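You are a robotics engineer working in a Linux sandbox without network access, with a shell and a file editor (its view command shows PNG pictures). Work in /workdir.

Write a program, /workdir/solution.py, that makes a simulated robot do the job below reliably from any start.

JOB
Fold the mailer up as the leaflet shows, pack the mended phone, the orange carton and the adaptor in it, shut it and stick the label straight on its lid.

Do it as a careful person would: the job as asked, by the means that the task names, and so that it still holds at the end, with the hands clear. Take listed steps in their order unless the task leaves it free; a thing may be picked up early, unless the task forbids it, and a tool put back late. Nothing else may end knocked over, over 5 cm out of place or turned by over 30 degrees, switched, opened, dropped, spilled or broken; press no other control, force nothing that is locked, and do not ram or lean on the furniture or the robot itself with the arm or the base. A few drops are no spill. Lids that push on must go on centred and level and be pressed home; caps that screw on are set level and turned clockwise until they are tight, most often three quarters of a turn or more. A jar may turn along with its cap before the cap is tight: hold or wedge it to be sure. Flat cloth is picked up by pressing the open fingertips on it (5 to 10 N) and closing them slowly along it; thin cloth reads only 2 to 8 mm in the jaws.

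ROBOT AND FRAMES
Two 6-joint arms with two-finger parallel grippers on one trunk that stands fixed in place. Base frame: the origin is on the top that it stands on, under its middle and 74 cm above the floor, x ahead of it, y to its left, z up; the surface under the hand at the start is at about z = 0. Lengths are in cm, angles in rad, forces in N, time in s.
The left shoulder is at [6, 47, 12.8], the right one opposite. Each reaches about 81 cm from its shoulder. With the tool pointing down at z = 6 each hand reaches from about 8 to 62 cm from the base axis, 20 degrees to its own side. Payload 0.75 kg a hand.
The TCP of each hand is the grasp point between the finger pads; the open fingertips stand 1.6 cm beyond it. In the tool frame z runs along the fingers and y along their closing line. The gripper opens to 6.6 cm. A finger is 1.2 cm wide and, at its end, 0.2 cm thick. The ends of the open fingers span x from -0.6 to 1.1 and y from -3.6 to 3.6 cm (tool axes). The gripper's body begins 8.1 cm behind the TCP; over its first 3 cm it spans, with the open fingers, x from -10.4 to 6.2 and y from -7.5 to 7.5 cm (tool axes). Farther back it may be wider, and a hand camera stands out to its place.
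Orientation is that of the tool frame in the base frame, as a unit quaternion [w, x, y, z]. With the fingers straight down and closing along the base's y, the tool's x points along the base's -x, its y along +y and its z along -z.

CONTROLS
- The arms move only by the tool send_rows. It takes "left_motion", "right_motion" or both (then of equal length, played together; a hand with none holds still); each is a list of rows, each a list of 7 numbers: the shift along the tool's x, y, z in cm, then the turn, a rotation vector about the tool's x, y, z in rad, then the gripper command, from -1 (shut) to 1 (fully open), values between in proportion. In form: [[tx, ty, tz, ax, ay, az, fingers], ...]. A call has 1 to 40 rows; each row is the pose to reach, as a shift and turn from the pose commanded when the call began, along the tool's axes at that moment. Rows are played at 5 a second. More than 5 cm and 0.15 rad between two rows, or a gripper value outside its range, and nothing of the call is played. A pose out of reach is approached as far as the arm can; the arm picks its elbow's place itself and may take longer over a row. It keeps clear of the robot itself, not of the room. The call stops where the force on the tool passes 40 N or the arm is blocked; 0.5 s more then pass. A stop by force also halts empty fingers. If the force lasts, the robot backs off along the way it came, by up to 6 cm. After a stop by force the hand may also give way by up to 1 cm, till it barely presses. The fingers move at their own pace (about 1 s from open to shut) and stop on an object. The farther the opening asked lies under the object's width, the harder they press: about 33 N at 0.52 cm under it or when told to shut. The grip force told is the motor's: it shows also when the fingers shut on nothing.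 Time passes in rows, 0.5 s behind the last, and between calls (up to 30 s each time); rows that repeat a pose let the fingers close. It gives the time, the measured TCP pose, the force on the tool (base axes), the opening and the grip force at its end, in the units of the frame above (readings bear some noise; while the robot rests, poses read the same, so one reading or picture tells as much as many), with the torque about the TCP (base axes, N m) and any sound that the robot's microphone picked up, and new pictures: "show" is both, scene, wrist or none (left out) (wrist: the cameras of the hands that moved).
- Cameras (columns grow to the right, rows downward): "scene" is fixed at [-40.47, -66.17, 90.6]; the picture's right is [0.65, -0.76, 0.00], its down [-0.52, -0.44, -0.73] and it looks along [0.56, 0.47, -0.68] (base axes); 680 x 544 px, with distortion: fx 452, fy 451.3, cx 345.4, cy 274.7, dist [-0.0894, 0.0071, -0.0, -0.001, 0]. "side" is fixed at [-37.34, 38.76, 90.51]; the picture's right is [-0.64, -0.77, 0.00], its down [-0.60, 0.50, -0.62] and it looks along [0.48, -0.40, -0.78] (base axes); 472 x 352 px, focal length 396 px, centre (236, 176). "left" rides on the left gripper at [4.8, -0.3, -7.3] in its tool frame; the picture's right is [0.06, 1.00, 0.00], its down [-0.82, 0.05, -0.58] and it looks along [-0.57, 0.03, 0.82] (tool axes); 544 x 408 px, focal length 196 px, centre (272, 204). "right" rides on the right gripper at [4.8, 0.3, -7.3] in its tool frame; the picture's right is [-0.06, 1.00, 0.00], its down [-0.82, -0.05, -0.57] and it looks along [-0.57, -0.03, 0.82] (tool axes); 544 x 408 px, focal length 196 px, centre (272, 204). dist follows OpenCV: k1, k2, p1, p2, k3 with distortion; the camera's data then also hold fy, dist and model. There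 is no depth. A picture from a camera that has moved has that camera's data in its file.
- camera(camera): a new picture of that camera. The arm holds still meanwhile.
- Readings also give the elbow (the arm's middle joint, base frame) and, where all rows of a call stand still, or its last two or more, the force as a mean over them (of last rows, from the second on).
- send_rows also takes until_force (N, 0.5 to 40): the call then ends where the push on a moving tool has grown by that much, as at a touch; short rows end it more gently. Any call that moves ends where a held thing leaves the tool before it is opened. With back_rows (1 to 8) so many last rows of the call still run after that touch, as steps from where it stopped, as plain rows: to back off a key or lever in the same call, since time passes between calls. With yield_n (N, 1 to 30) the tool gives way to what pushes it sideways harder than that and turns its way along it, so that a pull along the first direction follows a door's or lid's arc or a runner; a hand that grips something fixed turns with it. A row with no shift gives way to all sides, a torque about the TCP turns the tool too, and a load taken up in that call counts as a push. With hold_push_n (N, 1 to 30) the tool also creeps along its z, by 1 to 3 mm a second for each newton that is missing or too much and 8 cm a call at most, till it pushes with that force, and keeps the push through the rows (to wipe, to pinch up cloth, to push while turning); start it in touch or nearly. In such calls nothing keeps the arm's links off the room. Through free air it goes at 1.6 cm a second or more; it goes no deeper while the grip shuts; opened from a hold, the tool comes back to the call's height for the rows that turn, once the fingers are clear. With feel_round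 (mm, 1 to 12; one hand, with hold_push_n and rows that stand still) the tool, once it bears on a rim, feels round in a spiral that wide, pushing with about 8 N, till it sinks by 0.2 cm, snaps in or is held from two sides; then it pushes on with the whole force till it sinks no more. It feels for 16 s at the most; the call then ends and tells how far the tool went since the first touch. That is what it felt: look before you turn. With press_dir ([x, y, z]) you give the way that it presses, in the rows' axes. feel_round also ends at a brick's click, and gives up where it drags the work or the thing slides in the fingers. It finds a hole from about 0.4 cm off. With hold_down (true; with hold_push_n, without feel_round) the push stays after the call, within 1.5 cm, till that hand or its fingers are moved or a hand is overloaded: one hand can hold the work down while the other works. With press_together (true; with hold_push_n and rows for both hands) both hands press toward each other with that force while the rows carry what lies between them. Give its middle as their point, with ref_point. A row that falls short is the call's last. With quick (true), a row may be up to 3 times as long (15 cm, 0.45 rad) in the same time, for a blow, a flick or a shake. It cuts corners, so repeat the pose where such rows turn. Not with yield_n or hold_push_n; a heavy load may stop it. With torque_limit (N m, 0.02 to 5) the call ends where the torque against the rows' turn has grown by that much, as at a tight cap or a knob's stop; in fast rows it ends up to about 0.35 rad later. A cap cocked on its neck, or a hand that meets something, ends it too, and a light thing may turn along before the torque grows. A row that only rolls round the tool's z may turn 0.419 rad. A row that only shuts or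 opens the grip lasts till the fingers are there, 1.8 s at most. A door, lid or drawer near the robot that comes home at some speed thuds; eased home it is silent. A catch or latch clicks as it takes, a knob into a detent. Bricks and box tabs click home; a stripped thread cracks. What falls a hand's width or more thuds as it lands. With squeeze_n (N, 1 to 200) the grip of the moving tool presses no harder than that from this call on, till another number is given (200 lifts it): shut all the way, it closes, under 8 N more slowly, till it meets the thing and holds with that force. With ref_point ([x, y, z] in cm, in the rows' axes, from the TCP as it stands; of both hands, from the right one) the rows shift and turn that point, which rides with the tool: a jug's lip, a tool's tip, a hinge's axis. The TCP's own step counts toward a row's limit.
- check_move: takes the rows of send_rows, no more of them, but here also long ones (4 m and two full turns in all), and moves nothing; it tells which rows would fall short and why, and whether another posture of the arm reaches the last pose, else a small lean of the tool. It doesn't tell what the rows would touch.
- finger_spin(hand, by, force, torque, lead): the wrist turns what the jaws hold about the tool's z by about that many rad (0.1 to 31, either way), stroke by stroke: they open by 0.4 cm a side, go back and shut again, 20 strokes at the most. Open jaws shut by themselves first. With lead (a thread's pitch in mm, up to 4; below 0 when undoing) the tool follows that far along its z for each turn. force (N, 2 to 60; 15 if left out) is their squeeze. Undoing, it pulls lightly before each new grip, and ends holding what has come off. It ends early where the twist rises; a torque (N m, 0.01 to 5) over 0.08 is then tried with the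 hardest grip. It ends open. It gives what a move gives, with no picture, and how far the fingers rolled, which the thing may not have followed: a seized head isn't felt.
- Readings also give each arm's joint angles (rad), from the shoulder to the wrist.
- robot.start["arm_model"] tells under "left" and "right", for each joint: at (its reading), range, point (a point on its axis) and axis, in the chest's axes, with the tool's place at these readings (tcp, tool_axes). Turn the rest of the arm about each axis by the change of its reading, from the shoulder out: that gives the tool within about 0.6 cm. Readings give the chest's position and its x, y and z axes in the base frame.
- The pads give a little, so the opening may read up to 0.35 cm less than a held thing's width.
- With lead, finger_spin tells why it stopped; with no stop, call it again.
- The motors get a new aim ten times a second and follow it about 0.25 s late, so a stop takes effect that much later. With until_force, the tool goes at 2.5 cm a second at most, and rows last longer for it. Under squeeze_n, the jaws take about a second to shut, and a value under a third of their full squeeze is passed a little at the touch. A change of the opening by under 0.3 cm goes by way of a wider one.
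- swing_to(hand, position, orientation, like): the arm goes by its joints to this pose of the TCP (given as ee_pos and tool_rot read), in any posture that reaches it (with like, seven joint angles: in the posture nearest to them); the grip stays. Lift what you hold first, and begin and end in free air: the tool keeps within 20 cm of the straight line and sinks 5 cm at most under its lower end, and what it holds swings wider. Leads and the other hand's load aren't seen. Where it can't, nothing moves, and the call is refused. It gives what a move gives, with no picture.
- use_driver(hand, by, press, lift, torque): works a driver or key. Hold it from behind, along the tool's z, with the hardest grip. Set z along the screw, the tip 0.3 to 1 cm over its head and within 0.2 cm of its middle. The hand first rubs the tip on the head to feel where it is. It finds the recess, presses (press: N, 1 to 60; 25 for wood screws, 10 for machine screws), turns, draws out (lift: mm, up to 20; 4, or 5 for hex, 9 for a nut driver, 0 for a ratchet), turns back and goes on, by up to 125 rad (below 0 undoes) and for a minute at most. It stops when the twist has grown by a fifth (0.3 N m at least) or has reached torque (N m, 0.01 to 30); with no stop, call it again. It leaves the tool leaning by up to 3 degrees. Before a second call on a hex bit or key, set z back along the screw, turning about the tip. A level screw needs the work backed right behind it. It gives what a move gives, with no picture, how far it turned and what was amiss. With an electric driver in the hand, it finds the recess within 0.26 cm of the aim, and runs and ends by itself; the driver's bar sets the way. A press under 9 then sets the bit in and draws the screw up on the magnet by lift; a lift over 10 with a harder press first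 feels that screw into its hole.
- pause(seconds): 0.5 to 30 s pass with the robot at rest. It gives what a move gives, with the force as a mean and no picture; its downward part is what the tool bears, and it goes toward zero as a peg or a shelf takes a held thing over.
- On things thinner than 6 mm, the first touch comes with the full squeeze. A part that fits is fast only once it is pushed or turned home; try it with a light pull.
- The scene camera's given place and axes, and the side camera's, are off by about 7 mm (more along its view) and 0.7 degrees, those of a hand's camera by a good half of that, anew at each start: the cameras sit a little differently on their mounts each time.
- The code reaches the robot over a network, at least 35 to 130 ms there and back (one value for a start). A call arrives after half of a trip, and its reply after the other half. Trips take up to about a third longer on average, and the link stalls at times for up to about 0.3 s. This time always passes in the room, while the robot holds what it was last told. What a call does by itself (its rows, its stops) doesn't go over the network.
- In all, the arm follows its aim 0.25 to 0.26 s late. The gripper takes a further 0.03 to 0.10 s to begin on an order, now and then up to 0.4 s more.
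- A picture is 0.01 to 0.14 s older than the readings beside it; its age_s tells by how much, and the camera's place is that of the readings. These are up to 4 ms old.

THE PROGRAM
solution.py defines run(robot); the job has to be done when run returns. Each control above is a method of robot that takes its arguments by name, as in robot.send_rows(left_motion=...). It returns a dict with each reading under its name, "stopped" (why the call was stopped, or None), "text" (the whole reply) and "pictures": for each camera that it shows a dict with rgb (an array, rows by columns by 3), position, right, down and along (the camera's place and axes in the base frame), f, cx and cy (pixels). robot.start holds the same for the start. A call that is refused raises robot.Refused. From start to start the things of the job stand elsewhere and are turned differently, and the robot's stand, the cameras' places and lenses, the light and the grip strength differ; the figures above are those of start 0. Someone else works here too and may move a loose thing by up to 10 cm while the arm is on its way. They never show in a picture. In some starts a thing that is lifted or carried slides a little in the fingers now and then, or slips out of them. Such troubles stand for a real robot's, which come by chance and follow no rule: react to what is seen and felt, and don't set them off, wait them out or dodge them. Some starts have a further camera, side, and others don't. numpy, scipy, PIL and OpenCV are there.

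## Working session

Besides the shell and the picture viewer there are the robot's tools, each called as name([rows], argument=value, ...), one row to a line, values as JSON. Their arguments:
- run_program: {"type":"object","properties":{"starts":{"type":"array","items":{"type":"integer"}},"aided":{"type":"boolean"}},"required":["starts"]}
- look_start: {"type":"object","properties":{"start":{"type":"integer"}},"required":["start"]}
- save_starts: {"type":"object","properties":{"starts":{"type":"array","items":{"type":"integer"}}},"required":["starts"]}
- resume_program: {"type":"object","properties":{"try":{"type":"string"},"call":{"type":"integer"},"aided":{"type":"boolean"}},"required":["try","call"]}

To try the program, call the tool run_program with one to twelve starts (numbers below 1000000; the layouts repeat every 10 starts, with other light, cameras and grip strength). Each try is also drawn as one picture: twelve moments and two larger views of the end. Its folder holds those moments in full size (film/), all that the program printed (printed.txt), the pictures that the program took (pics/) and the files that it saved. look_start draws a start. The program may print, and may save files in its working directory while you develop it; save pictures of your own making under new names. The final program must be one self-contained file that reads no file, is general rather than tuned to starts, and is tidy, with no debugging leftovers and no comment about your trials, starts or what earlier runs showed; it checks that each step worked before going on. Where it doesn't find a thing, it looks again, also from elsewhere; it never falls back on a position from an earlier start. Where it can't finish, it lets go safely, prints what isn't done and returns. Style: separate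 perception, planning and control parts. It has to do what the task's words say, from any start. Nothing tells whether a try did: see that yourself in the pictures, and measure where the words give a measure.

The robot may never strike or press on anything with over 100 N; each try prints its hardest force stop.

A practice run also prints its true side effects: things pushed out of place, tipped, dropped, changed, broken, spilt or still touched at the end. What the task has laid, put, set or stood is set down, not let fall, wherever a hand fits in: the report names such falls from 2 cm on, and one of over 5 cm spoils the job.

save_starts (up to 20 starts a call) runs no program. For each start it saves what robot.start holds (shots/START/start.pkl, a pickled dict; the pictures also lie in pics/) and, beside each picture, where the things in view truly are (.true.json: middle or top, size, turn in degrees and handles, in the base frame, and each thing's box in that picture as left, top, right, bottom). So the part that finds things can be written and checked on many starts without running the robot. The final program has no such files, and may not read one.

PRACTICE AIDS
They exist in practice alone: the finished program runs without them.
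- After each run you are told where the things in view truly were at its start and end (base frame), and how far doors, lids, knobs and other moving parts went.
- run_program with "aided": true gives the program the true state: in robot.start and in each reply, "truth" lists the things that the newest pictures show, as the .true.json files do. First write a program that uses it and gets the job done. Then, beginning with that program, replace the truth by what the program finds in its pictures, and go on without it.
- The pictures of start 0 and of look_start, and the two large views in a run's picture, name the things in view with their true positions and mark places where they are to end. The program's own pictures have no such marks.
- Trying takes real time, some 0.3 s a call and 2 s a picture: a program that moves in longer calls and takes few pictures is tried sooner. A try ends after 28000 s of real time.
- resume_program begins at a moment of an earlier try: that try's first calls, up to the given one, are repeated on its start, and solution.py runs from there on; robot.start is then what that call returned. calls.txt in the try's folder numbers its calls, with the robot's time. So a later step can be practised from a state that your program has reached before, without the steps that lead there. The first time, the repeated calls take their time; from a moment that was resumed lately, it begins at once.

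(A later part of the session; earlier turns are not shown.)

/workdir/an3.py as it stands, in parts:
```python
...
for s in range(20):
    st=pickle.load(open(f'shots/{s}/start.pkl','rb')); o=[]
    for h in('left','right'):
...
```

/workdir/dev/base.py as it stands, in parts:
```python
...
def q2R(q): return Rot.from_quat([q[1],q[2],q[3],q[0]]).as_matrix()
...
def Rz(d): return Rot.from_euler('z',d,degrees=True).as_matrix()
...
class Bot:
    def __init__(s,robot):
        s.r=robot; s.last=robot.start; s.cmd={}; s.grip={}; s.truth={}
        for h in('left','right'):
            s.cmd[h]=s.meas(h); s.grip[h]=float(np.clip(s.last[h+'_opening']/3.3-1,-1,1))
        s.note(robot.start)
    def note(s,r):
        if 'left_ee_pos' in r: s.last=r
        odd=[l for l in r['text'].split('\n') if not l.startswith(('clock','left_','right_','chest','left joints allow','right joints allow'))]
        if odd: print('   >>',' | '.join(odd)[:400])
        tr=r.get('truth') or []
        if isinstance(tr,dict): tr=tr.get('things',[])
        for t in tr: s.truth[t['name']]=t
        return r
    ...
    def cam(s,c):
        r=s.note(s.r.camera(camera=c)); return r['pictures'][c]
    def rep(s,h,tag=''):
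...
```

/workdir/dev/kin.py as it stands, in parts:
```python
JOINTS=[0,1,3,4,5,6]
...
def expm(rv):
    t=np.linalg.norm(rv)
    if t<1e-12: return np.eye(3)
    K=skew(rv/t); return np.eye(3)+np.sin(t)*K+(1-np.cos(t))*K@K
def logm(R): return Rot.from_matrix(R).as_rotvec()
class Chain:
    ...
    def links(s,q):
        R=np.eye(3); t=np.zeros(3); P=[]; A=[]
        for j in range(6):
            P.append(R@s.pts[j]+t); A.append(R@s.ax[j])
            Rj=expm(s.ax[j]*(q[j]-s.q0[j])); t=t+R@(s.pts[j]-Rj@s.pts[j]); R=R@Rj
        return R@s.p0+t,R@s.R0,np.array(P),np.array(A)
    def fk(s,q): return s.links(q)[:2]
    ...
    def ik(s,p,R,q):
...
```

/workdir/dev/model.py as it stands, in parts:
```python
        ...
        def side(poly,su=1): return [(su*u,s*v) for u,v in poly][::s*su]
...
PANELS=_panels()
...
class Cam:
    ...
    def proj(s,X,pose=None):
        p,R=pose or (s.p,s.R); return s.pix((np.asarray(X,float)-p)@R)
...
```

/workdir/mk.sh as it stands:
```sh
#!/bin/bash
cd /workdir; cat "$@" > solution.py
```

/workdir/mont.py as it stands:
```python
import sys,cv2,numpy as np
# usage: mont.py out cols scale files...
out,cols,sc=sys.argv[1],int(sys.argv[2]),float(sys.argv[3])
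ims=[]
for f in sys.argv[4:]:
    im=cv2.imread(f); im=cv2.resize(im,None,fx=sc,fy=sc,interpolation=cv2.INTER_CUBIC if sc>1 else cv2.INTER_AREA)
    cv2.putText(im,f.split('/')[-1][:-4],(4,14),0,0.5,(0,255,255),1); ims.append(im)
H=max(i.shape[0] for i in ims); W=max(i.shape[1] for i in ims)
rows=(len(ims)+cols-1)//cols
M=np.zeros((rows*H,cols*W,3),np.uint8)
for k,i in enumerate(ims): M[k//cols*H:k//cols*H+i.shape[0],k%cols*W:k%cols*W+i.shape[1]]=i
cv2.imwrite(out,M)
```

```bash
cd /workdir; sed -i "s/('clock','left_'/('taken','clock','left_'/" dev/base.py; python3 an2.py runs/005_start14 | cut -c1-150 | awk 'NR%3==0'; cat > an4.py <<'E'
exec(open('dev/base.py').read()); exec(open('dev/kin.py').read()); exec(open('dev/model.py').read())
import sys
from scipy.optimize import least_squares
D=pickle.load(open(sys.argv[1]+'/fit.pkl','rb'))
def grav(ch,q):
    p,R,P,A=ch.links(q)
    coms=[(1,(P[1]+P[2])/2,.8),(2,P[2]*.6+P[4]*.4,.45),(3,P[2]*.25+P[4]*.75,.4),(4,P[4]*.6+P[5]*.4,.13),(5,p+R@[-1,0,-11],.6)]
    return np.array([sum(A[j]@np.cross(c-P[j],[0,0,-9.8*m])/100 for k,c,m in coms if k>=j) for j in range(6)])
for h in('left','right'):
    ch=Chain(D['start'],h); L=[e for e in D['log'] if e['h']==h and e['fit'][3]>60]
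    if len(L)<8: continue
    rows=[]
    for e in L:
        cam=Cam(e['pic']); q=np.array(e['read'][h+'_joint angles'])[JOINTS]
        pt,Rt=np.array(e['read'][h+'_ee_pos']),q2R(e['read'][h+'_tool_rot']); q=ch.ik(pt,Rt,q)
        C=e['fit'][2].copy(); B=np.kron(np.eye(2),D['A']); C=B@C@B.T+np.diag([.03**2]*3+[.002**2]*3)
        rows.append((q,Rt.T@(cam.p-pt),Rt.T@cam.R,e['fit'][0],e['fit'][1],np.linalg.cholesky(np.linalg.inv(C)).T,grav(ch,q),np.sign(q-e.get('qprev',q))))
    mp=np.mean([r[1] for r in rows],0); mR=Rot.from_matrix([r[2] for r in rows]).mean().as_matrix()
    print(h,len(L),'mount',mp,'sd',np.std([r[1] for r in rows],0),'tau',np.mean([r[6] for r in rows],0),np.std([r[6] for r in rows],0))
    for name,use in (('mount',[0,0,0,0,0]),('off',[1,0,0,0,0]),('off+base',[1,0,0,0,1]),('off+comp',[1,1,0,0,0]),('off+comp+base',[1,1,0,0,1]),('+signtau',[1,1,1,0,1]),('+dir',[1,1,0,1,1])):
        def err(x):
            out=[]
            for q,_,_,p,R,W,tau,sg in rows:
                pt,Rt=ch.fk(q+use[0]*x[6:12]+use[1]*x[12:18]*tau+use[2]*x[18:24]*np.tanh(tau/.05)+use[3]*x[24:30]*sg)
                if use[4]: B=expm(x[33:36]); pt=B@(pt-ch.pts[0])+ch.pts[0]+x[30:33]; Rt=B@Rt
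                out.append(np.r_[pt+Rt@(mp+x[:3])-p,logm(Rt@expm(x[3:6])@mR@R.T)])
            return np.array(out)
        sd=np.r_[[1]*3,[.01]*3,[.05]*6,[.03]*6,[.02]*12,[.5]*3,[.01]*3]
        s=least_squares(lambda x:np.r_[np.concatenate([r[5]@e for r,e in zip(rows,err(x))]),x/sd],np.zeros(36),loss='soft_l1',x_scale=sd)
        e=err(s.x); x=s.x
        print(f'{name:14s} cost {s.cost:.0f} rms',np.sqrt((e[:,:3]**2).mean(0)),np.degrees(np.sqrt((e[:,3:]**2).mean(0))),'mount',x[:3],np.degrees(x[3:6]))
        print('      ',*[np.degrees(x[6+6*k:12+6*k]) for k in range(4) if use[k]],*([x[30:33],np.degrees(x[33:])] if use[4] else []))
E
python3 an4.py runs/005_start14
```

```text
2 l 156 162 dcam [-0.61 -0.79 -0.33] dtcp [-0.45 -0.85 -0.17] rot [ 0.28 -2.14 -1.07] sd [0.08 0.09 0.16] [ 1.3   0.12  1.62 -0.46  1.36  0.1 ]
5 l 125 132 dcam [-1.03 -0.54 -0.27] dtcp [-0.86 -0.51 -0.27] rot [ 0.49 -2.4  -0.61] sd [0.14 0.22 0.21] [ 1.21  0.3   1.29 -0.23  1.19 -0.57]
8 l 57 59 dcam [-0.78 -0.   -0.22] dtcp [-0.74  0.13 -0.54] rot [ 1.22 -1.96 -0.68] sd [0.38 0.31 0.14] [ 1.    0.44  1.47  0.72  1.35 -1.45]
11 l 118 131 dcam [-0.17 -0.66  0.15] dtcp [-0.02 -0.83  0.38] rot [ 0.33 -1.74 -1.51] sd [0.07 0.1  0.13] [ 1.3   0.12  1.87 -0.67  0.76  2.27]
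14 l 162 177 dcam [-0.61 -0.68 -0.3 ] dtcp [-0.43 -0.63 -0.26] rot [ 0.79 -2.16 -0.98] sd [0.03 0.05 0.06] [1.03 0.15 1.76 0.09 1.13 0.01]
17 l 190 203 dcam [-0.43 -0.53 -0.33] dtcp [-0.33 -0.4  -0.42] rot [ 1.61 -1.67 -0.78] sd [0.04 0.04 0.07] [ 0.67  0.14  1.89  0.82  1.08 -0.09]
20 l 60 60 dcam [-0.94 -0.76 -0.21] dtcp [-0.95 -0.84 -0.12] rot [ 0.33 -1.78 -1.36] sd [0.32 0.24 0.24] [ 1.33  0.64  1.24 -0.62  0.95  0.12]
23 l 123 135 dcam [-0.31 -0.7  -0.19] dtcp [-0.15 -0.75  0.03] rot [ 0.48 -2.17 -0.83] sd [0.05 0.16 0.07] [ 1.22  0.42  1.35 -0.08  0.91  1.16]
26 l 148 172 dcam [-0.08 -0.64 -0.72] dtcp [ 0.23 -0.54 -0.66] rot [ 0.83 -2.24 -0.78] sd [0.04 0.05 0.04] [1.04 0.11 1.82 0.45 1.22 0.98]
29 l 99 105 dcam [-0.45 -0.92 -0.11] dtcp [-0.31 -0.92  0.1 ] rot [ 0.58 -2.17 -0.34] sd [0.13 0.27 0.1 ] [ 1.17  0.64  0.85 -0.18  1.18  0.74]
32 r 75 76 dcam [ 0.29  0.47 -1.01] dtcp [ 0.4   0.4  -0.99] rot [ 1.93  1.82 -2.96] sd [0.21 0.3  0.15] [ 1.09  0.34  1.56 -0.33  0.93  0.09]
35 r 59 65 dcam [-0.79  0.45 -1.17] dtcp [-0.68  0.8  -1.03] rot [ 1.36  0.69 -2.94] sd [0.18 0.16 0.08] [ 1.07  0.47  1.17  0.05  1.38 -1.54]
38 r 97 104 dcam [-0.59  0.64 -1.06] dtcp [-0.44  0.89 -0.96] rot [ 0.6   0.94 -3.05] sd [0.07 0.08 0.08] [ 1.02  0.69  1.01  0.14  1.42 -1.23]
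41 r 71 79 dcam [ 0.23  0.8  -0.84] dtcp [ 0.44  0.72 -0.75] rot [ 2.04  2.08 -2.78] sd [0.17 0.17 0.14] [ 1.12  0.31  1.61 -0.57  0.67  0.  ]
44 r 151 163 dcam [ 0.04  0.55 -1.3 ] dtcp [-0.02  0.49 -1.35] rot [ 0.74  1.58 -2.8 ] sd [0.07 0.09 0.03] [1.17 0.47 1.08 0.02 1.63 0.38]
47 r 122 130 dcam [ 0.25  0.25 -0.96] dtcp [ 0.03  0.22 -1.07] rot [ 1.26  2.24 -3.06] sd [0.08 0.09 0.05] [1.08 0.45 1.36 0.24 1.18 0.98]
50 r 129 136 dcam [-0.29  0.92 -0.75] dtcp [ 0.1   1.11 -0.48] rot [ 1.94  1.09 -3.58] sd [0.11 0.1  0.2 ] [ 0.74 -0.24  2.11  0.35  0.73 -1.61]
53 r 189 196 dcam [-0.36  0.91 -1.02] dtcp [-0.09  1.12 -0.7 ] rot [ 2.43  1.57 -3.  ] sd [0.06 0.05 0.09] [ 0.96 -0.57  2.35 -0.02  0.67 -1.31]
56 r 122 126 dcam [-0.2   0.67 -1.44] dtcp [-0.12  0.82 -1.33] rot [ 1.51  1.09 -2.44] sd [0.18 0.2  0.1 ] [ 1.23  0.31  1.29 -0.38  1.32 -0.79]
59 r 135 151 dcam [ 0.73 -0.16 -0.74] dtcp [ 0.56 -0.42 -1.18] rot [ 2.08  2.76 -2.38] sd [0.04 0.12 0.1 ] [ 1.45  0.03  1.94 -0.8   1.23  1.86]
left 28 mount [ 4.73 -0.31 -7.29] sd [0.06 0.05 0.03] tau [ 0.    6.21  3.55 -0.01  0.11  0.01] [0.   1.21 0.14 0.13 0.11 0.01]
mount          cost 628 rms [0.49 0.24 0.21] [0.87 1.65 0.55] mount [-0.38 -0.69  0.39] [-1.36  0.07  0.77]
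      
off            cost 114 rms [0.13 0.12 0.11] [0.28 0.24 0.16] mount [-0.26 -0.56  0.1 ] [-0.13 -0.11 -0.02]
       [ 1.11  0.21  0.18 -2.28 -0.76  0.78]
off+base       cost 37 rms [0.05 0.1  0.1 ] [0.18 0.11 0.11] mount [-0.23 -0.48 -0.01] [ 0.05 -0.04  0.  ]
       [ 0.52  0.14  0.37 -2.   -0.7   0.22] [-0.3  -0.33 -0.22] [ 0.02 -0.53 -0.02]
off+comp       cost 108 rms [0.13 0.11 0.1 ] [0.26 0.25 0.17] mount [-0.24 -0.56  0.06] [-0.12 -0.11 -0.02]
       [ 1.11  0.52 -0.61 -2.3  -0.81  0.78] [ 0.   -0.04  0.22 -0.38  0.16  1.21]
off+comp+base  cost 37 rms [0.05 0.1  0.1 ] [0.18 0.11 0.11] mount [-0.24 -0.47 -0.  ] [ 0.05 -0.04  0.  ]
       [ 0.51  0.27  0.05 -1.99 -0.7   0.2 ] [ 0.   -0.01  0.09  0.1  -0.22  0.5 ] [-0.31 -0.33 -0.19] [-0.03 -0.55 -0.02]
+signtau       cost 36 rms [0.05 0.1  0.1 ] [0.18 0.1  0.11] mount [-0.24 -0.48 -0.  ] [ 0.05 -0.04  0.01]
       [ 0.47  0.24  0.03 -1.98 -0.68  0.16] [-0.   -0.01  0.09 -0.12 -0.04  0.1 ] [-0.    0.04  0.    0.05 -0.06  0.05] [-0.34 -0.33 -0.19] [-0.03 -0.55 -0.02]
+dir           cost 33 rms [0.04 0.1  0.09] [0.18 0.11 0.1 ] mount [-0.24 -0.47  0.01] [ 0.06 -0.04  0.  ]
       [ 0.51  0.38 -0.17 -2.03 -0.74  0.22] [-0.   -0.01  0.13  0.1  -0.15  0.2 ] [-0.02 -0.02  0.    0.01  0.01  0.05] [-0.35 -0.28 -0.15] [-0.02 -0.52 -0.02]
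right 28 mount [ 4.8   0.3  -7.36] sd [0.03 0.03 0.02] tau [ 0.    5.87  3.54 -0.02  0.09 -0.  ] [0.   1.43 0.15 0.16 0.11 0.02]
mount          cost 659 rms [0.25 0.21 0.14] [1.31 0.96 0.55] mount [-0.59  0.27  1.15] [-1.    0.38  3.34]
      
off            cost 73 rms [0.08 0.13 0.09] [0.23 0.15 0.14] mount [-0.52 -0.15  1.16] [0.28 0.64 0.08]
       [-0.3  -0.74  1.16  1.94 -1.42  2.3 ]
off+base       cost 29 rms [0.04 0.1  0.06] [0.19 0.11 0.1 ] mount [-0.55 -0.18  1.21] [0.19 0.66 0.07]
       [-0.52 -0.13  0.52  2.1  -1.27  2.09] [-0.28 -0.15  0.03] [-0.01 -0.33 -0.02]
off+comp       cost 57 rms [0.07 0.13 0.07] [0.24 0.14 0.14] mount [-0.54 -0.16  1.22] [0.26 0.66 0.08]
       [-0.3  -1.24  0.98  1.95 -1.42  2.29] [-0.    0.06  0.07  0.24 -0.04  0.2 ]
off+comp+base  cost 29 rms [0.04 0.1  0.05] [0.19 0.11 0.1 ] mount [-0.55 -0.18  1.25] [0.2  0.67 0.07]
       [-0.52 -0.04  0.3   2.1  -1.31  2.08] [ 0.   -0.    0.07  0.14  0.14  0.5 ] [-0.29 -0.15  0.08] [ 0.07 -0.37 -0.02]
+signtau       cost 28 rms [0.04 0.1  0.05] [0.19 0.11 0.1 ] mount [-0.56 -0.18  1.25] [0.2  0.66 0.07]
       [-0.53 -0.01  0.25  2.1  -1.3   2.07] [-0.   -0.    0.06  0.14 -0.04  0.07] [ 0.   -0.    0.04  0.01  0.04  0.06] [-0.29 -0.15  0.08] [ 0.09 -0.37 -0.02]
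+dir           cost 28 rms [0.04 0.1  0.05] [0.19 0.11 0.1 ] mount [-0.56 -0.18  1.25] [0.2  0.67 0.07]
       [-0.52 -0.05  0.32  2.1  -1.31  2.08] [-0.   -0.    0.06  0.21  0.16  0.37] [ 0.    0.   -0.    0.02  0.01  0.01] [-0.29 -0.15  0.08] [ 0.08 -0.36 -0.02]
```

```bash
cd /workdir; cat > an5.py <<'E'
exec(open('dev/base.py').read()); exec(open('dev/kin.py').read()); exec(open('dev/model.py').read())
D=pickle.load(open('runs/005_start14/fit.pkl','rb'))
s=30; us=np.arange(-15,33,1/s); vs=np.arange(-1,27,1/s); U,V=np.meshgrid(us,vs)
acc=np.zeros((*U.shape,3)); wt=np.zeros(U.shape)
for e in D['log']:
    if e['fit'][3]<100: continue
    cam=Cam(e['pic']); A=D['A']; p=A.T@(e['fit'][0]-[17.5,-6.2,0]); R=A.T@e['fit'][1]
    for sg in(1,-1):
        X=np.dstack([U,sg*V,np.full(U.shape,.3)]); x=cam.proj(X,(p,R)).astype(np.float32)
        im=cv2.remap(cam.rgb,x[...,0],x[...,1],cv2.INTER_CUBIC).astype(float)
        m=cv2.erode((cam.rgb.mean(2)>75).astype(np.uint8),np.ones((7,7)),borderValue=0)
        d=np.linalg.norm(X-p,axis=2); w=cv2.remap(m,x[...,0],x[...,1],cv2.INTER_NEAREST)*(((X-p)@R)[...,2]>1)*(p[2]/d)**8/d**2
        acc+=im*w[...,None]; wt+=w
im=(acc/(wt[...,None]+1e-30)).astype(np.uint8)[...,::-1].copy()
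im=np.clip((im-110.)*1.7+110,0,255).astype(np.uint8)
for n,(_,_,_,poly) in PANELS.items():
    for pt in poly: cv2.circle(im,(int(round((pt[0]+15)*s)),int(round((pt[1]+1)*s))),2,(255,0,0),-1)
cv2.imwrite('pics/a.png',im)
g=acc[...,1]/(wt+1e-30)
def prof(name,a,xs): 
    from scipy.signal import find_peaks
    from scipy.ndimage import gaussian_filter1d as G
    d=np.abs(G(a,1.5,order=1)); print(name,'edges',xs[find_peaks(d,height=2)[0]],'creases',xs[find_peaks(G(a,5,order=2),height=.035)[0]])
for v0,v1 in((2,6),(10.5,11),(12,13),(18.5,19),(24,24.5)): prof(f'v{v0}',g[int((v0+1)*s):int((v1+1)*s)].mean(0),us)
for u0,u1 in((-11,-8),(-1.5,1.5),(2.8,3.8),(8,11),(19,22),(26,29)): prof(f'u{u0}',g[:,int((u0+15)*s):int((u1+15)*s)].mean(1),vs)
prof('slot',g[int(10.55*s):int(10.7*s)].mean(0),us)
E
python3 an5.py
```

```text
v2 edges [-13.2  31.6] creases [-14.1  -13.4  -11.67  -6.23   6.03  13.03  25.    31.8 ]
v10.5 edges [-12.93  -6.5   -6.27   6.17   6.4   12.9   13.77  23.93] creases [-14.03 -13.13  -6.37   6.27  13.1   13.6   24.13]
v12 edges [-12.8   -6.73  -6.53  -6.33   6.     6.2    6.4    6.63  12.8   14.63  15.    15.2   23.3 ] creases [-13.    -6.43  -5.47   6.3    6.97  12.97  14.43  23.53]
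v18.5 edges [-5.83  5.77  5.97] creases [-7.23 -6.03  5.93 12.9  22.43]
v24 edges [-5.63  5.5   5.73  7.47  7.77 15.3  15.7  16.07 16.77 17.3 ] creases [-7.   -5.8   5.67  7.6   8.8  14.77 15.5  16.9  17.83 24.8  27.67]
u-11 edges [15.7] creases [ 9.93 11.4  12.17 12.93 13.7  14.47 15.13 15.87 26.57]
u-1.5 edges [24.93] creases [-0.37  0.37  1.13  1.9   2.67  3.4   4.2   4.97  5.7   6.47  7.23  8.    8.77 10.27 11.87 12.67 13.43 14.17 14.93 15.67 16.43 17.27 18.07 19.07 19.87 20.6  21.37 22.13 22.9  23.63 24.33 25.1 ]
u2.8 edges [ 9.4   9.87 10.13 25.07 25.2  25.3 ] creases [-0.37  0.37  1.17  1.9   2.67  3.43  4.17  4.97  5.7   6.47  7.2   7.97  8.77  9.63 10.4  11.87 12.63 13.37 14.2  14.97 15.73 16.43 17.3  18.   19.1  19.87 20.63 21.37 22.13 22.87 23.67 24.4  25.4 ]
u8 edges [15.7] creases [-0.37  0.37  1.17  1.9   2.67  3.43  4.2   4.97  5.73  6.5   7.27  8.03  8.77 10.03 11.6  12.33 13.13 13.87 14.67 15.87]
u19 edges [15.4] creases [-0.4   0.4   1.93  3.47  4.23  5.    5.77  6.53  7.3   8.03  9.2  15.57]
u26 edges [8.77] creases [-0.    0.73  1.53  3.07  3.83  4.6   5.37  6.1   6.87  7.63  8.93]
slot edges [-13.23 -12.83  -4.53  -4.3   -2.     1.9    4.43  13.17  13.47  13.63  24.3 ] creases [-14.57 -13.4  -12.67  -6.2   -4.4   -2.2    2.1    3.3    4.27   6.03  13.3   19.1   24.5 ]
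```

View /workdir/pics/a.png

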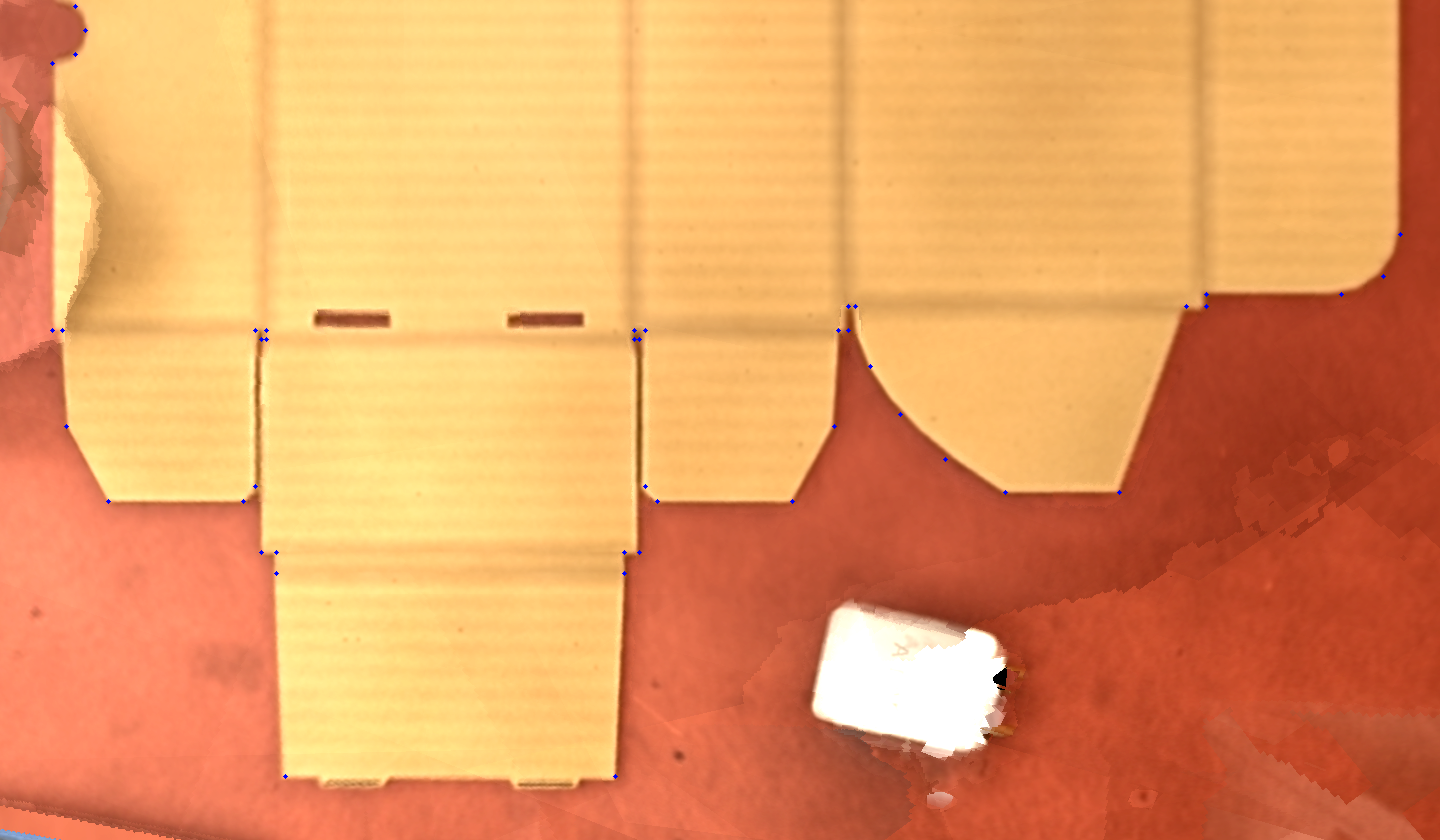

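```bash
cd /workdir
cat > an6.py <<'E'
exec(open('dev/base.py').read()); exec(open('dev/kin.py').read()); exec(open('dev/model.py').read())
from scipy.ndimage import map_coordinates
from scipy.optimize import least_squares
obs=[]
def add(key,pic,rd,h):
    c=Cam(pic); p,R=np.array(rd[h+'_ee_pos']),q2R(rd[h+'_tool_rot'])
    obs.append(dict(key=key,cam=c,p=R.T@(c.p-p),R=R.T@c.R,w=rd[h+'_opening'],h=h,red=cv2.GaussianBlur(c.rgb[...,0].astype(np.float32),(0,0),.7)))
for s in range(20):
    st=pickle.load(open(f'shots/{s}/start.pkl','rb'))
    for h in('left','right'): add((s,h),st['pictures'][h],st,h)
for e in pickle.load(open('runs/005_start14/log.pkl','rb'))['log']:
    if e['read'][e['h']+'_opening']<6: add((14,e['h']),e['pic'],e['read'],e['h'])
keys=sorted({o['key'] for o in obs})
nom={h:(np.mean([o['p'] for o in obs if o['h']==h],0),Rot.from_matrix([o['R'] for o in obs if o['h']==h]).mean().as_matrix()) for h in('left','right')}
print(nom, [o['w'] for o in obs[40:]])
def pts(g,w):
    xa,xb,yi,yo,k2,m2,k3,m3=g; P=[];T=[];S=[]
    for sg in(1,-1):
        for t in np.linspace(.25,.75,5): P.append([xa+(xb-xa)*t,sg*(w/2+yi),1.6]); T.append([1,0,0]); S.append([0,-sg,1])
        for t in np.linspace(.4,3.5,10):
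            P.append([xa-k2*t,sg*(w/2+yi+m2*t),1.6-t]); T.append([-k2,sg*m2,-1]); S.append([-1,-sg,0])
        for t in np.linspace(.4,2.5,10):
            P.append([xb+k3*t,sg*(w/2+yo+m3*t),1.6-t]); T.append([k3,sg*m3,-1]); S.append([1,sg*.3,.5])
    return np.array(P),np.array(T),np.array(S)
g=np.array([-.35,.85,0,.2,.25,.05,.25,.35]); M=np.zeros((len(keys),6)); M[keys.index((4,'left')),:3]=[-.3,-.3,2]
def pose(o,M): m=M[keys.index(o['key'])]; return nom[o['h']][0]+m[:3],expm(m[3:])@nom[o['h']][1]
for rng,sig in((25,6),(20,4),(12,2),(6,1),(3,.5),(3,.4)):
    meas=[]
    for o in obs:
        P,T,S=pts(g,o['w']); c=o['cam']; ps=pose(o,M); x=c.proj(P,ps); t=c.proj(P+T*.05,ps)-x; t/=np.linalg.norm(t,axis=1)[:,None]
        n=np.c_[t[:,1],-t[:,0]]; n*=np.sign(((c.proj(P+S*.05,ps)-x)*n).sum(1))[:,None]
        s=np.arange(-rng-1,rng+1.1,.5); Q=x[:,None]+n[:,None]*s[:,None]; v=map_coordinates(o['red'],[Q[...,1],Q[...,0]],order=1,mode='nearest')
        d=v[:,4:]-v[:,:-4]; k=np.clip(d.argmax(1),1,d.shape[1]-2); i=np.arange(len(k)); a,b,cc=d[i,k-1],d[i,k],d[i,k+1]
        meas.append((x+n*(s[2:-2][k]+.5*np.clip(.5*(a-cc)/np.minimum(a-2*b+cc,-1e-6),-1,1))[:,None],n*(b>25)[:,None]))
    def res(x):
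        g=x[:8]; M=x[8:].reshape(-1,6)
        return np.r_[np.concatenate([((o['cam'].proj(pts(g,o['w'])[0],pose(o,M))-m[0])*m[1]).sum(1)/sig for o,m in zip(obs,meas)]),(M/[.6,.6,1,.006,.006,.006]).ravel(),(g[1]-g[0]-1.2)/.3]
    from scipy.sparse import lil_matrix
    sp=lil_matrix((len(obs)*50+M.size+1,8+M.size)); sp[:,:8]=1
    for i,o in enumerate(obs): k=keys.index(o['key']); sp[i*50:i*50+50,8+6*k:14+6*k]=1
    for i in range(M.size): sp[len(obs)*50+i,8+i]=1
    r=least_squares(res,np.r_[g,M.ravel()],loss='cauchy',jac_sparsity=sp,x_scale='jac',max_nfev=25,f_scale=1.5); g=r.x[:8]; M=r.x[8:].reshape(-1,6)
    print(g.round(3).tolist(),np.median(np.abs(r.fun[:len(obs)*50]))*sig,M[:,:3].mean(0),M[:,:3].std(0),np.degrees(M[:,3:].std(0)))
for k in((4,'left'),(14,'left'),(14,'right')): m=M[keys.index(k)]; print(k,m[:3],np.degrees(m[3:]))
print((r.fun[:len(obs)*50].reshape(-1,50)*sig).mean(0))
E
time python3 an6.py
```

```text
{'left': (array([ 4.75, -0.28, -7.31]), array([[ 0.06, -0.82, -0.57],
       [ 1.  ,  0.05,  0.03],
       [-0.  , -0.57,  0.82]])), 'right': (array([ 4.78,  0.29, -7.35]), array([[-0.06, -0.82, -0.57],
       [ 1.  , -0.05, -0.03],
       [ 0.  , -0.57,  0.82]]))} [4.54, 5.35, 1.03, 0.99, 2.88, 4.81, 2.48, 0.84, 4.51, 4.6, 3.49, 4.54]
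[-0.224, 0.84, 0.077, 0.219, 0.276, 0.062, 0.246, 0.317] 0.32905304582825684 [ 0.01 -0.02 -0.03] [0.35 0.23 0.51] [0.1  0.1  0.09]
[-0.183, 0.847, 0.065, 0.222, 0.284, 0.066, 0.241, 0.323] 0.20429296155887572 [ 0.01 -0.02 -0.06] [0.35 0.23 0.52] [0.08 0.08 0.09]
[-0.166, 0.846, 0.061, 0.224, 0.292, 0.067, 0.239, 0.328] 0.16278357747686029 [ 0.01 -0.02 -0.06] [0.35 0.23 0.53] [0.11 0.07 0.16]
[-0.158, 0.846, 0.058, 0.225, 0.298, 0.069, 0.237, 0.333] 0.1309235327107926 [ 0.01 -0.02 -0.05] [0.35 0.23 0.53] [0.15 0.07 0.21]
[-0.151, 0.848, 0.054, 0.226, 0.305, 0.072, 0.234, 0.341] 0.11528449862162457 [ 0.01 -0.02 -0.04] [0.35 0.23 0.53] [0.16 0.08 0.24]
[-0.151, 0.849, 0.052, 0.23, 0.306, 0.073, 0.233, 0.343] 0.1071043757929656 [ 0.01 -0.02 -0.03] [0.35 0.23 0.53] [0.16 0.08 0.24]
(4, 'left') [-0.85  0.22  1.5 ] [-0.22 -0.21  0.22]
(14, 'left') [-0.14 -0.45 -0.14] [ 0.25 -0.12  0.48]
(14, 'right') [-0.35 -0.17  1.07] [ 0.17 -0.21  0.2 ]
[-0.06 -0.01 -0.06 -0.02 -0.06 -0.09 -0.05 -0.04 -0.07 -0.   -0.05 -0.01  0.02 -0.04  0.01  0.01 -0.02 -0.05 -0.03 -0.03 -0.01 -0.01  0.01  0.01  0.01 -0.08 -0.08 -0.04 -0.09 -0.09 -0.06 -0.02  0.
 -0.01  0.   -0.04  0.05  0.08  0.04  0.04  0.04 -0.    0.01 -0.01  0.02  0.    0.02 -0.    0.01  0.05]
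real	0m14.538s
user	0m14.568s
sys	0m0.112s
```

```bash
cd /workdir; cat > an7.py <<'E'
exec(open('dev/base.py').read()); exec(open('dev/kin.py').read()); exec(open('dev/model.py').read())
import json
for s in range(20):
    st=pickle.load(open(f'shots/{s}/start.pkl','rb')); T={t['name']:t for t in json.load(open(f'shots/{s}/pics/000_scene.true.json'))['things']}
    c=np.array(T['mailer']['centre']); A=Rz(T['mailer']['yaw']+90); o=[]
    rng=np.random.default_rng(0)
    card=np.c_[rng.uniform(-8,27,400),rng.uniform(-7,7,400),np.zeros(400)]@A.T+c
    tab=np.c_[rng.uniform(25,55,400),rng.uniform(22,34,400),np.zeros(400)]
    for n in('scene','right'):
        cam=Cam(st['pictures'][n]); f=cv2.blur(cam.rgb.astype(np.float32),(3,3))+4
        for X in(card,tab):
            x=np.round(cam.proj(X)).astype(int); ok=(x>=0).all(1)&(x<f.shape[1::-1]).all(1); v=f[x[ok,1],x[ok,0]]; v=v[v[:,0]>100]
            if len(v)<10: o.append('-'); continue
            m=np.median(v,0); o.append(f'R{m[0]:3.0f} g{np.log(m[1]/m[0]):.2f} b{np.log(m[2]/m[0]):.2f} |')
    print(s,*o)
E
python3 an7.py
```

```text
0 R184 g-0.21 b-0.58 | R130 g-0.58 b-0.81 | R222 g-0.27 b-0.66 | R166 g-0.62 b-0.88 |
1 R169 g-0.16 b-0.44 | R117 g-0.52 b-0.67 | R177 g-0.21 b-0.50 | R122 g-0.58 b-0.76 |
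2 R156 g-0.26 b-0.63 | R116 g-0.61 b-0.83 | R185 g-0.25 b-0.57 | R138 g-0.60 b-0.79 |
3 R194 g-0.22 b-0.56 | R135 g-0.60 b-0.81 | R196 g-0.25 b-0.60 | R130 g-0.62 b-0.83 |
4 R167 g-0.24 b-0.65 | R130 g-0.59 b-0.85 | R241 g-0.25 b-0.66 | R186 g-0.60 b-0.87 |
5 R215 g-0.32 b-0.69 | R153 g-0.65 b-0.89 | R218 g-0.25 b-0.55 | R165 g-0.61 b-0.80 |
6 R151 g-0.23 b-0.58 | R111 g-0.56 b-0.77 | R178 g-0.25 b-0.63 | R135 g-0.61 b-0.84 |
7 R204 g-0.22 b-0.57 | R148 g-0.59 b-0.82 | R172 g-0.25 b-0.62 | R122 g-0.62 b-0.87 |
8 R204 g-0.30 b-0.74 | R157 g-0.64 b-0.93 | R247 g-0.25 b-0.65 | R194 g-0.59 b-0.87 |
9 R178 g-0.21 b-0.53 | R130 g-0.56 b-0.80 | R174 g-0.03 b-0.20 | R124 g-0.38 b-0.41 |
10 R178 g-0.29 b-0.68 | R140 g-0.64 b-0.87 | R216 g-0.24 b-0.61 | R170 g-0.59 b-0.82 |
11 R193 g-0.26 b-0.66 | R145 g-0.62 b-0.89 | R224 g-0.24 b-0.61 | R157 g-0.60 b-0.84 |
12 R179 g-0.34 b-0.74 | R126 g-0.71 b-0.97 | R199 g-0.26 b-0.62 | R138 g-0.62 b-0.84 |
13 R206 g-0.26 b-0.66 | R160 g-0.56 b-0.83 | R216 g-0.25 b-0.63 | R176 g-0.59 b-0.84 |
14 R157 g-0.20 b-0.55 | R114 g-0.56 b-0.76 | R202 g-0.20 b-0.53 | R143 g-0.57 b-0.75 |
15 R171 g-0.18 b-0.50 | R126 g-0.54 b-0.71 | R213 g-0.24 b-0.59 | R161 g-0.60 b-0.80 |
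16 R180 g-0.27 b-0.63 | R144 g-0.62 b-0.83 | R214 g-0.22 b-0.56 | R174 g-0.57 b-0.77 |
17 R164 g-0.18 b-0.45 | R127 g-0.52 b-0.63 | R207 g-0.20 b-0.49 | R152 g-0.57 b-0.72 |
18 R154 g-0.25 b-0.62 | R106 g-0.63 b-0.87 | R219 g-0.26 b-0.60 | R158 g-0.62 b-0.83 |
19 R201 g-0.27 b-0.65 | R149 g-0.64 b-0.94 | R186 g-0.20 b-0.53 | R156 g-0.54 b-0.72 |
```

```bash
cd /workdir; cat > an8.py <<'E'
exec(open('dev/base.py').read()); exec(open('dev/kin.py').read())
D=pickle.load(open('runs/005_start14/log.pkl','rb'))
for h in('left','right'):
    ch=Chain(D['start'],h); E=[];S=[];L=[]
    for e in D['log']:
        if e['h']!=h: continue
        q=np.array(e['read'][h+'_joint angles'])[JOINTS]; p,R,P,A=ch.links(q)
        E.append((q-e['qc'])*1000); S.append(e['qc']-e['qprev']); g=p+R@[-1,0,-11]
        L.append([A[j]@np.cross(g-P[j],[0,0,-1]) for j in range(6)])
    E,S,L=map(np.array,(E,S,L))
    for j in range(6):
        k=np.abs(S[:,j])>.1; s=np.sign(S[k,j]); l=L[k,j]
        X={0:np.c_[-s],1:np.c_[l*0+1,l-35,-s,-s*(l-35)],2:np.c_[l*0+1,l-28,-s],3:np.c_[l,-s],4:np.c_[l,-s],5:np.c_[-s]}[j]
        c=np.linalg.lstsq(X,E[k,j],rcond=None)[0]; print(h,j,c,'rms',np.std(E[k,j]-X@c).round(1),'lever',l.mean().round(1),l.std().round(1))
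E
python3 an8.py
```

```text
left 0 [2.14] rms 1.6 lever 0.0 0.0
left 1 [14.06  0.35 10.39  0.3 ] rms 2.6 lever 45.9 7.2
left 2 [ 9.79 -0.3   9.81] rms 4.3 lever 30.8 1.6
left 3 [1.25 3.32] rms 2.2 lever -0.1 2.7
left 4 [0.45 3.45] rms 3.9 lever 1.6 1.6
left 5 [4.94] rms 3.1 lever 0.1 0.3
right 0 [1.72] rms 1.5 lever 0.0 0.0
right 1 [12.12  0.41 10.9   0.28] rms 1.9 lever 41.8 8.3
right 2 [ 9.7  -0.16  8.91] rms 3.5 lever 30.6 1.8
right 3 [0.96 3.98] rms 2.7 lever -0.4 2.7
right 4 [0.1  5.32] rms 3.6 lever 1.5 1.9
right 5 [4.7] rms 2.6 lever -0.0 0.3
```

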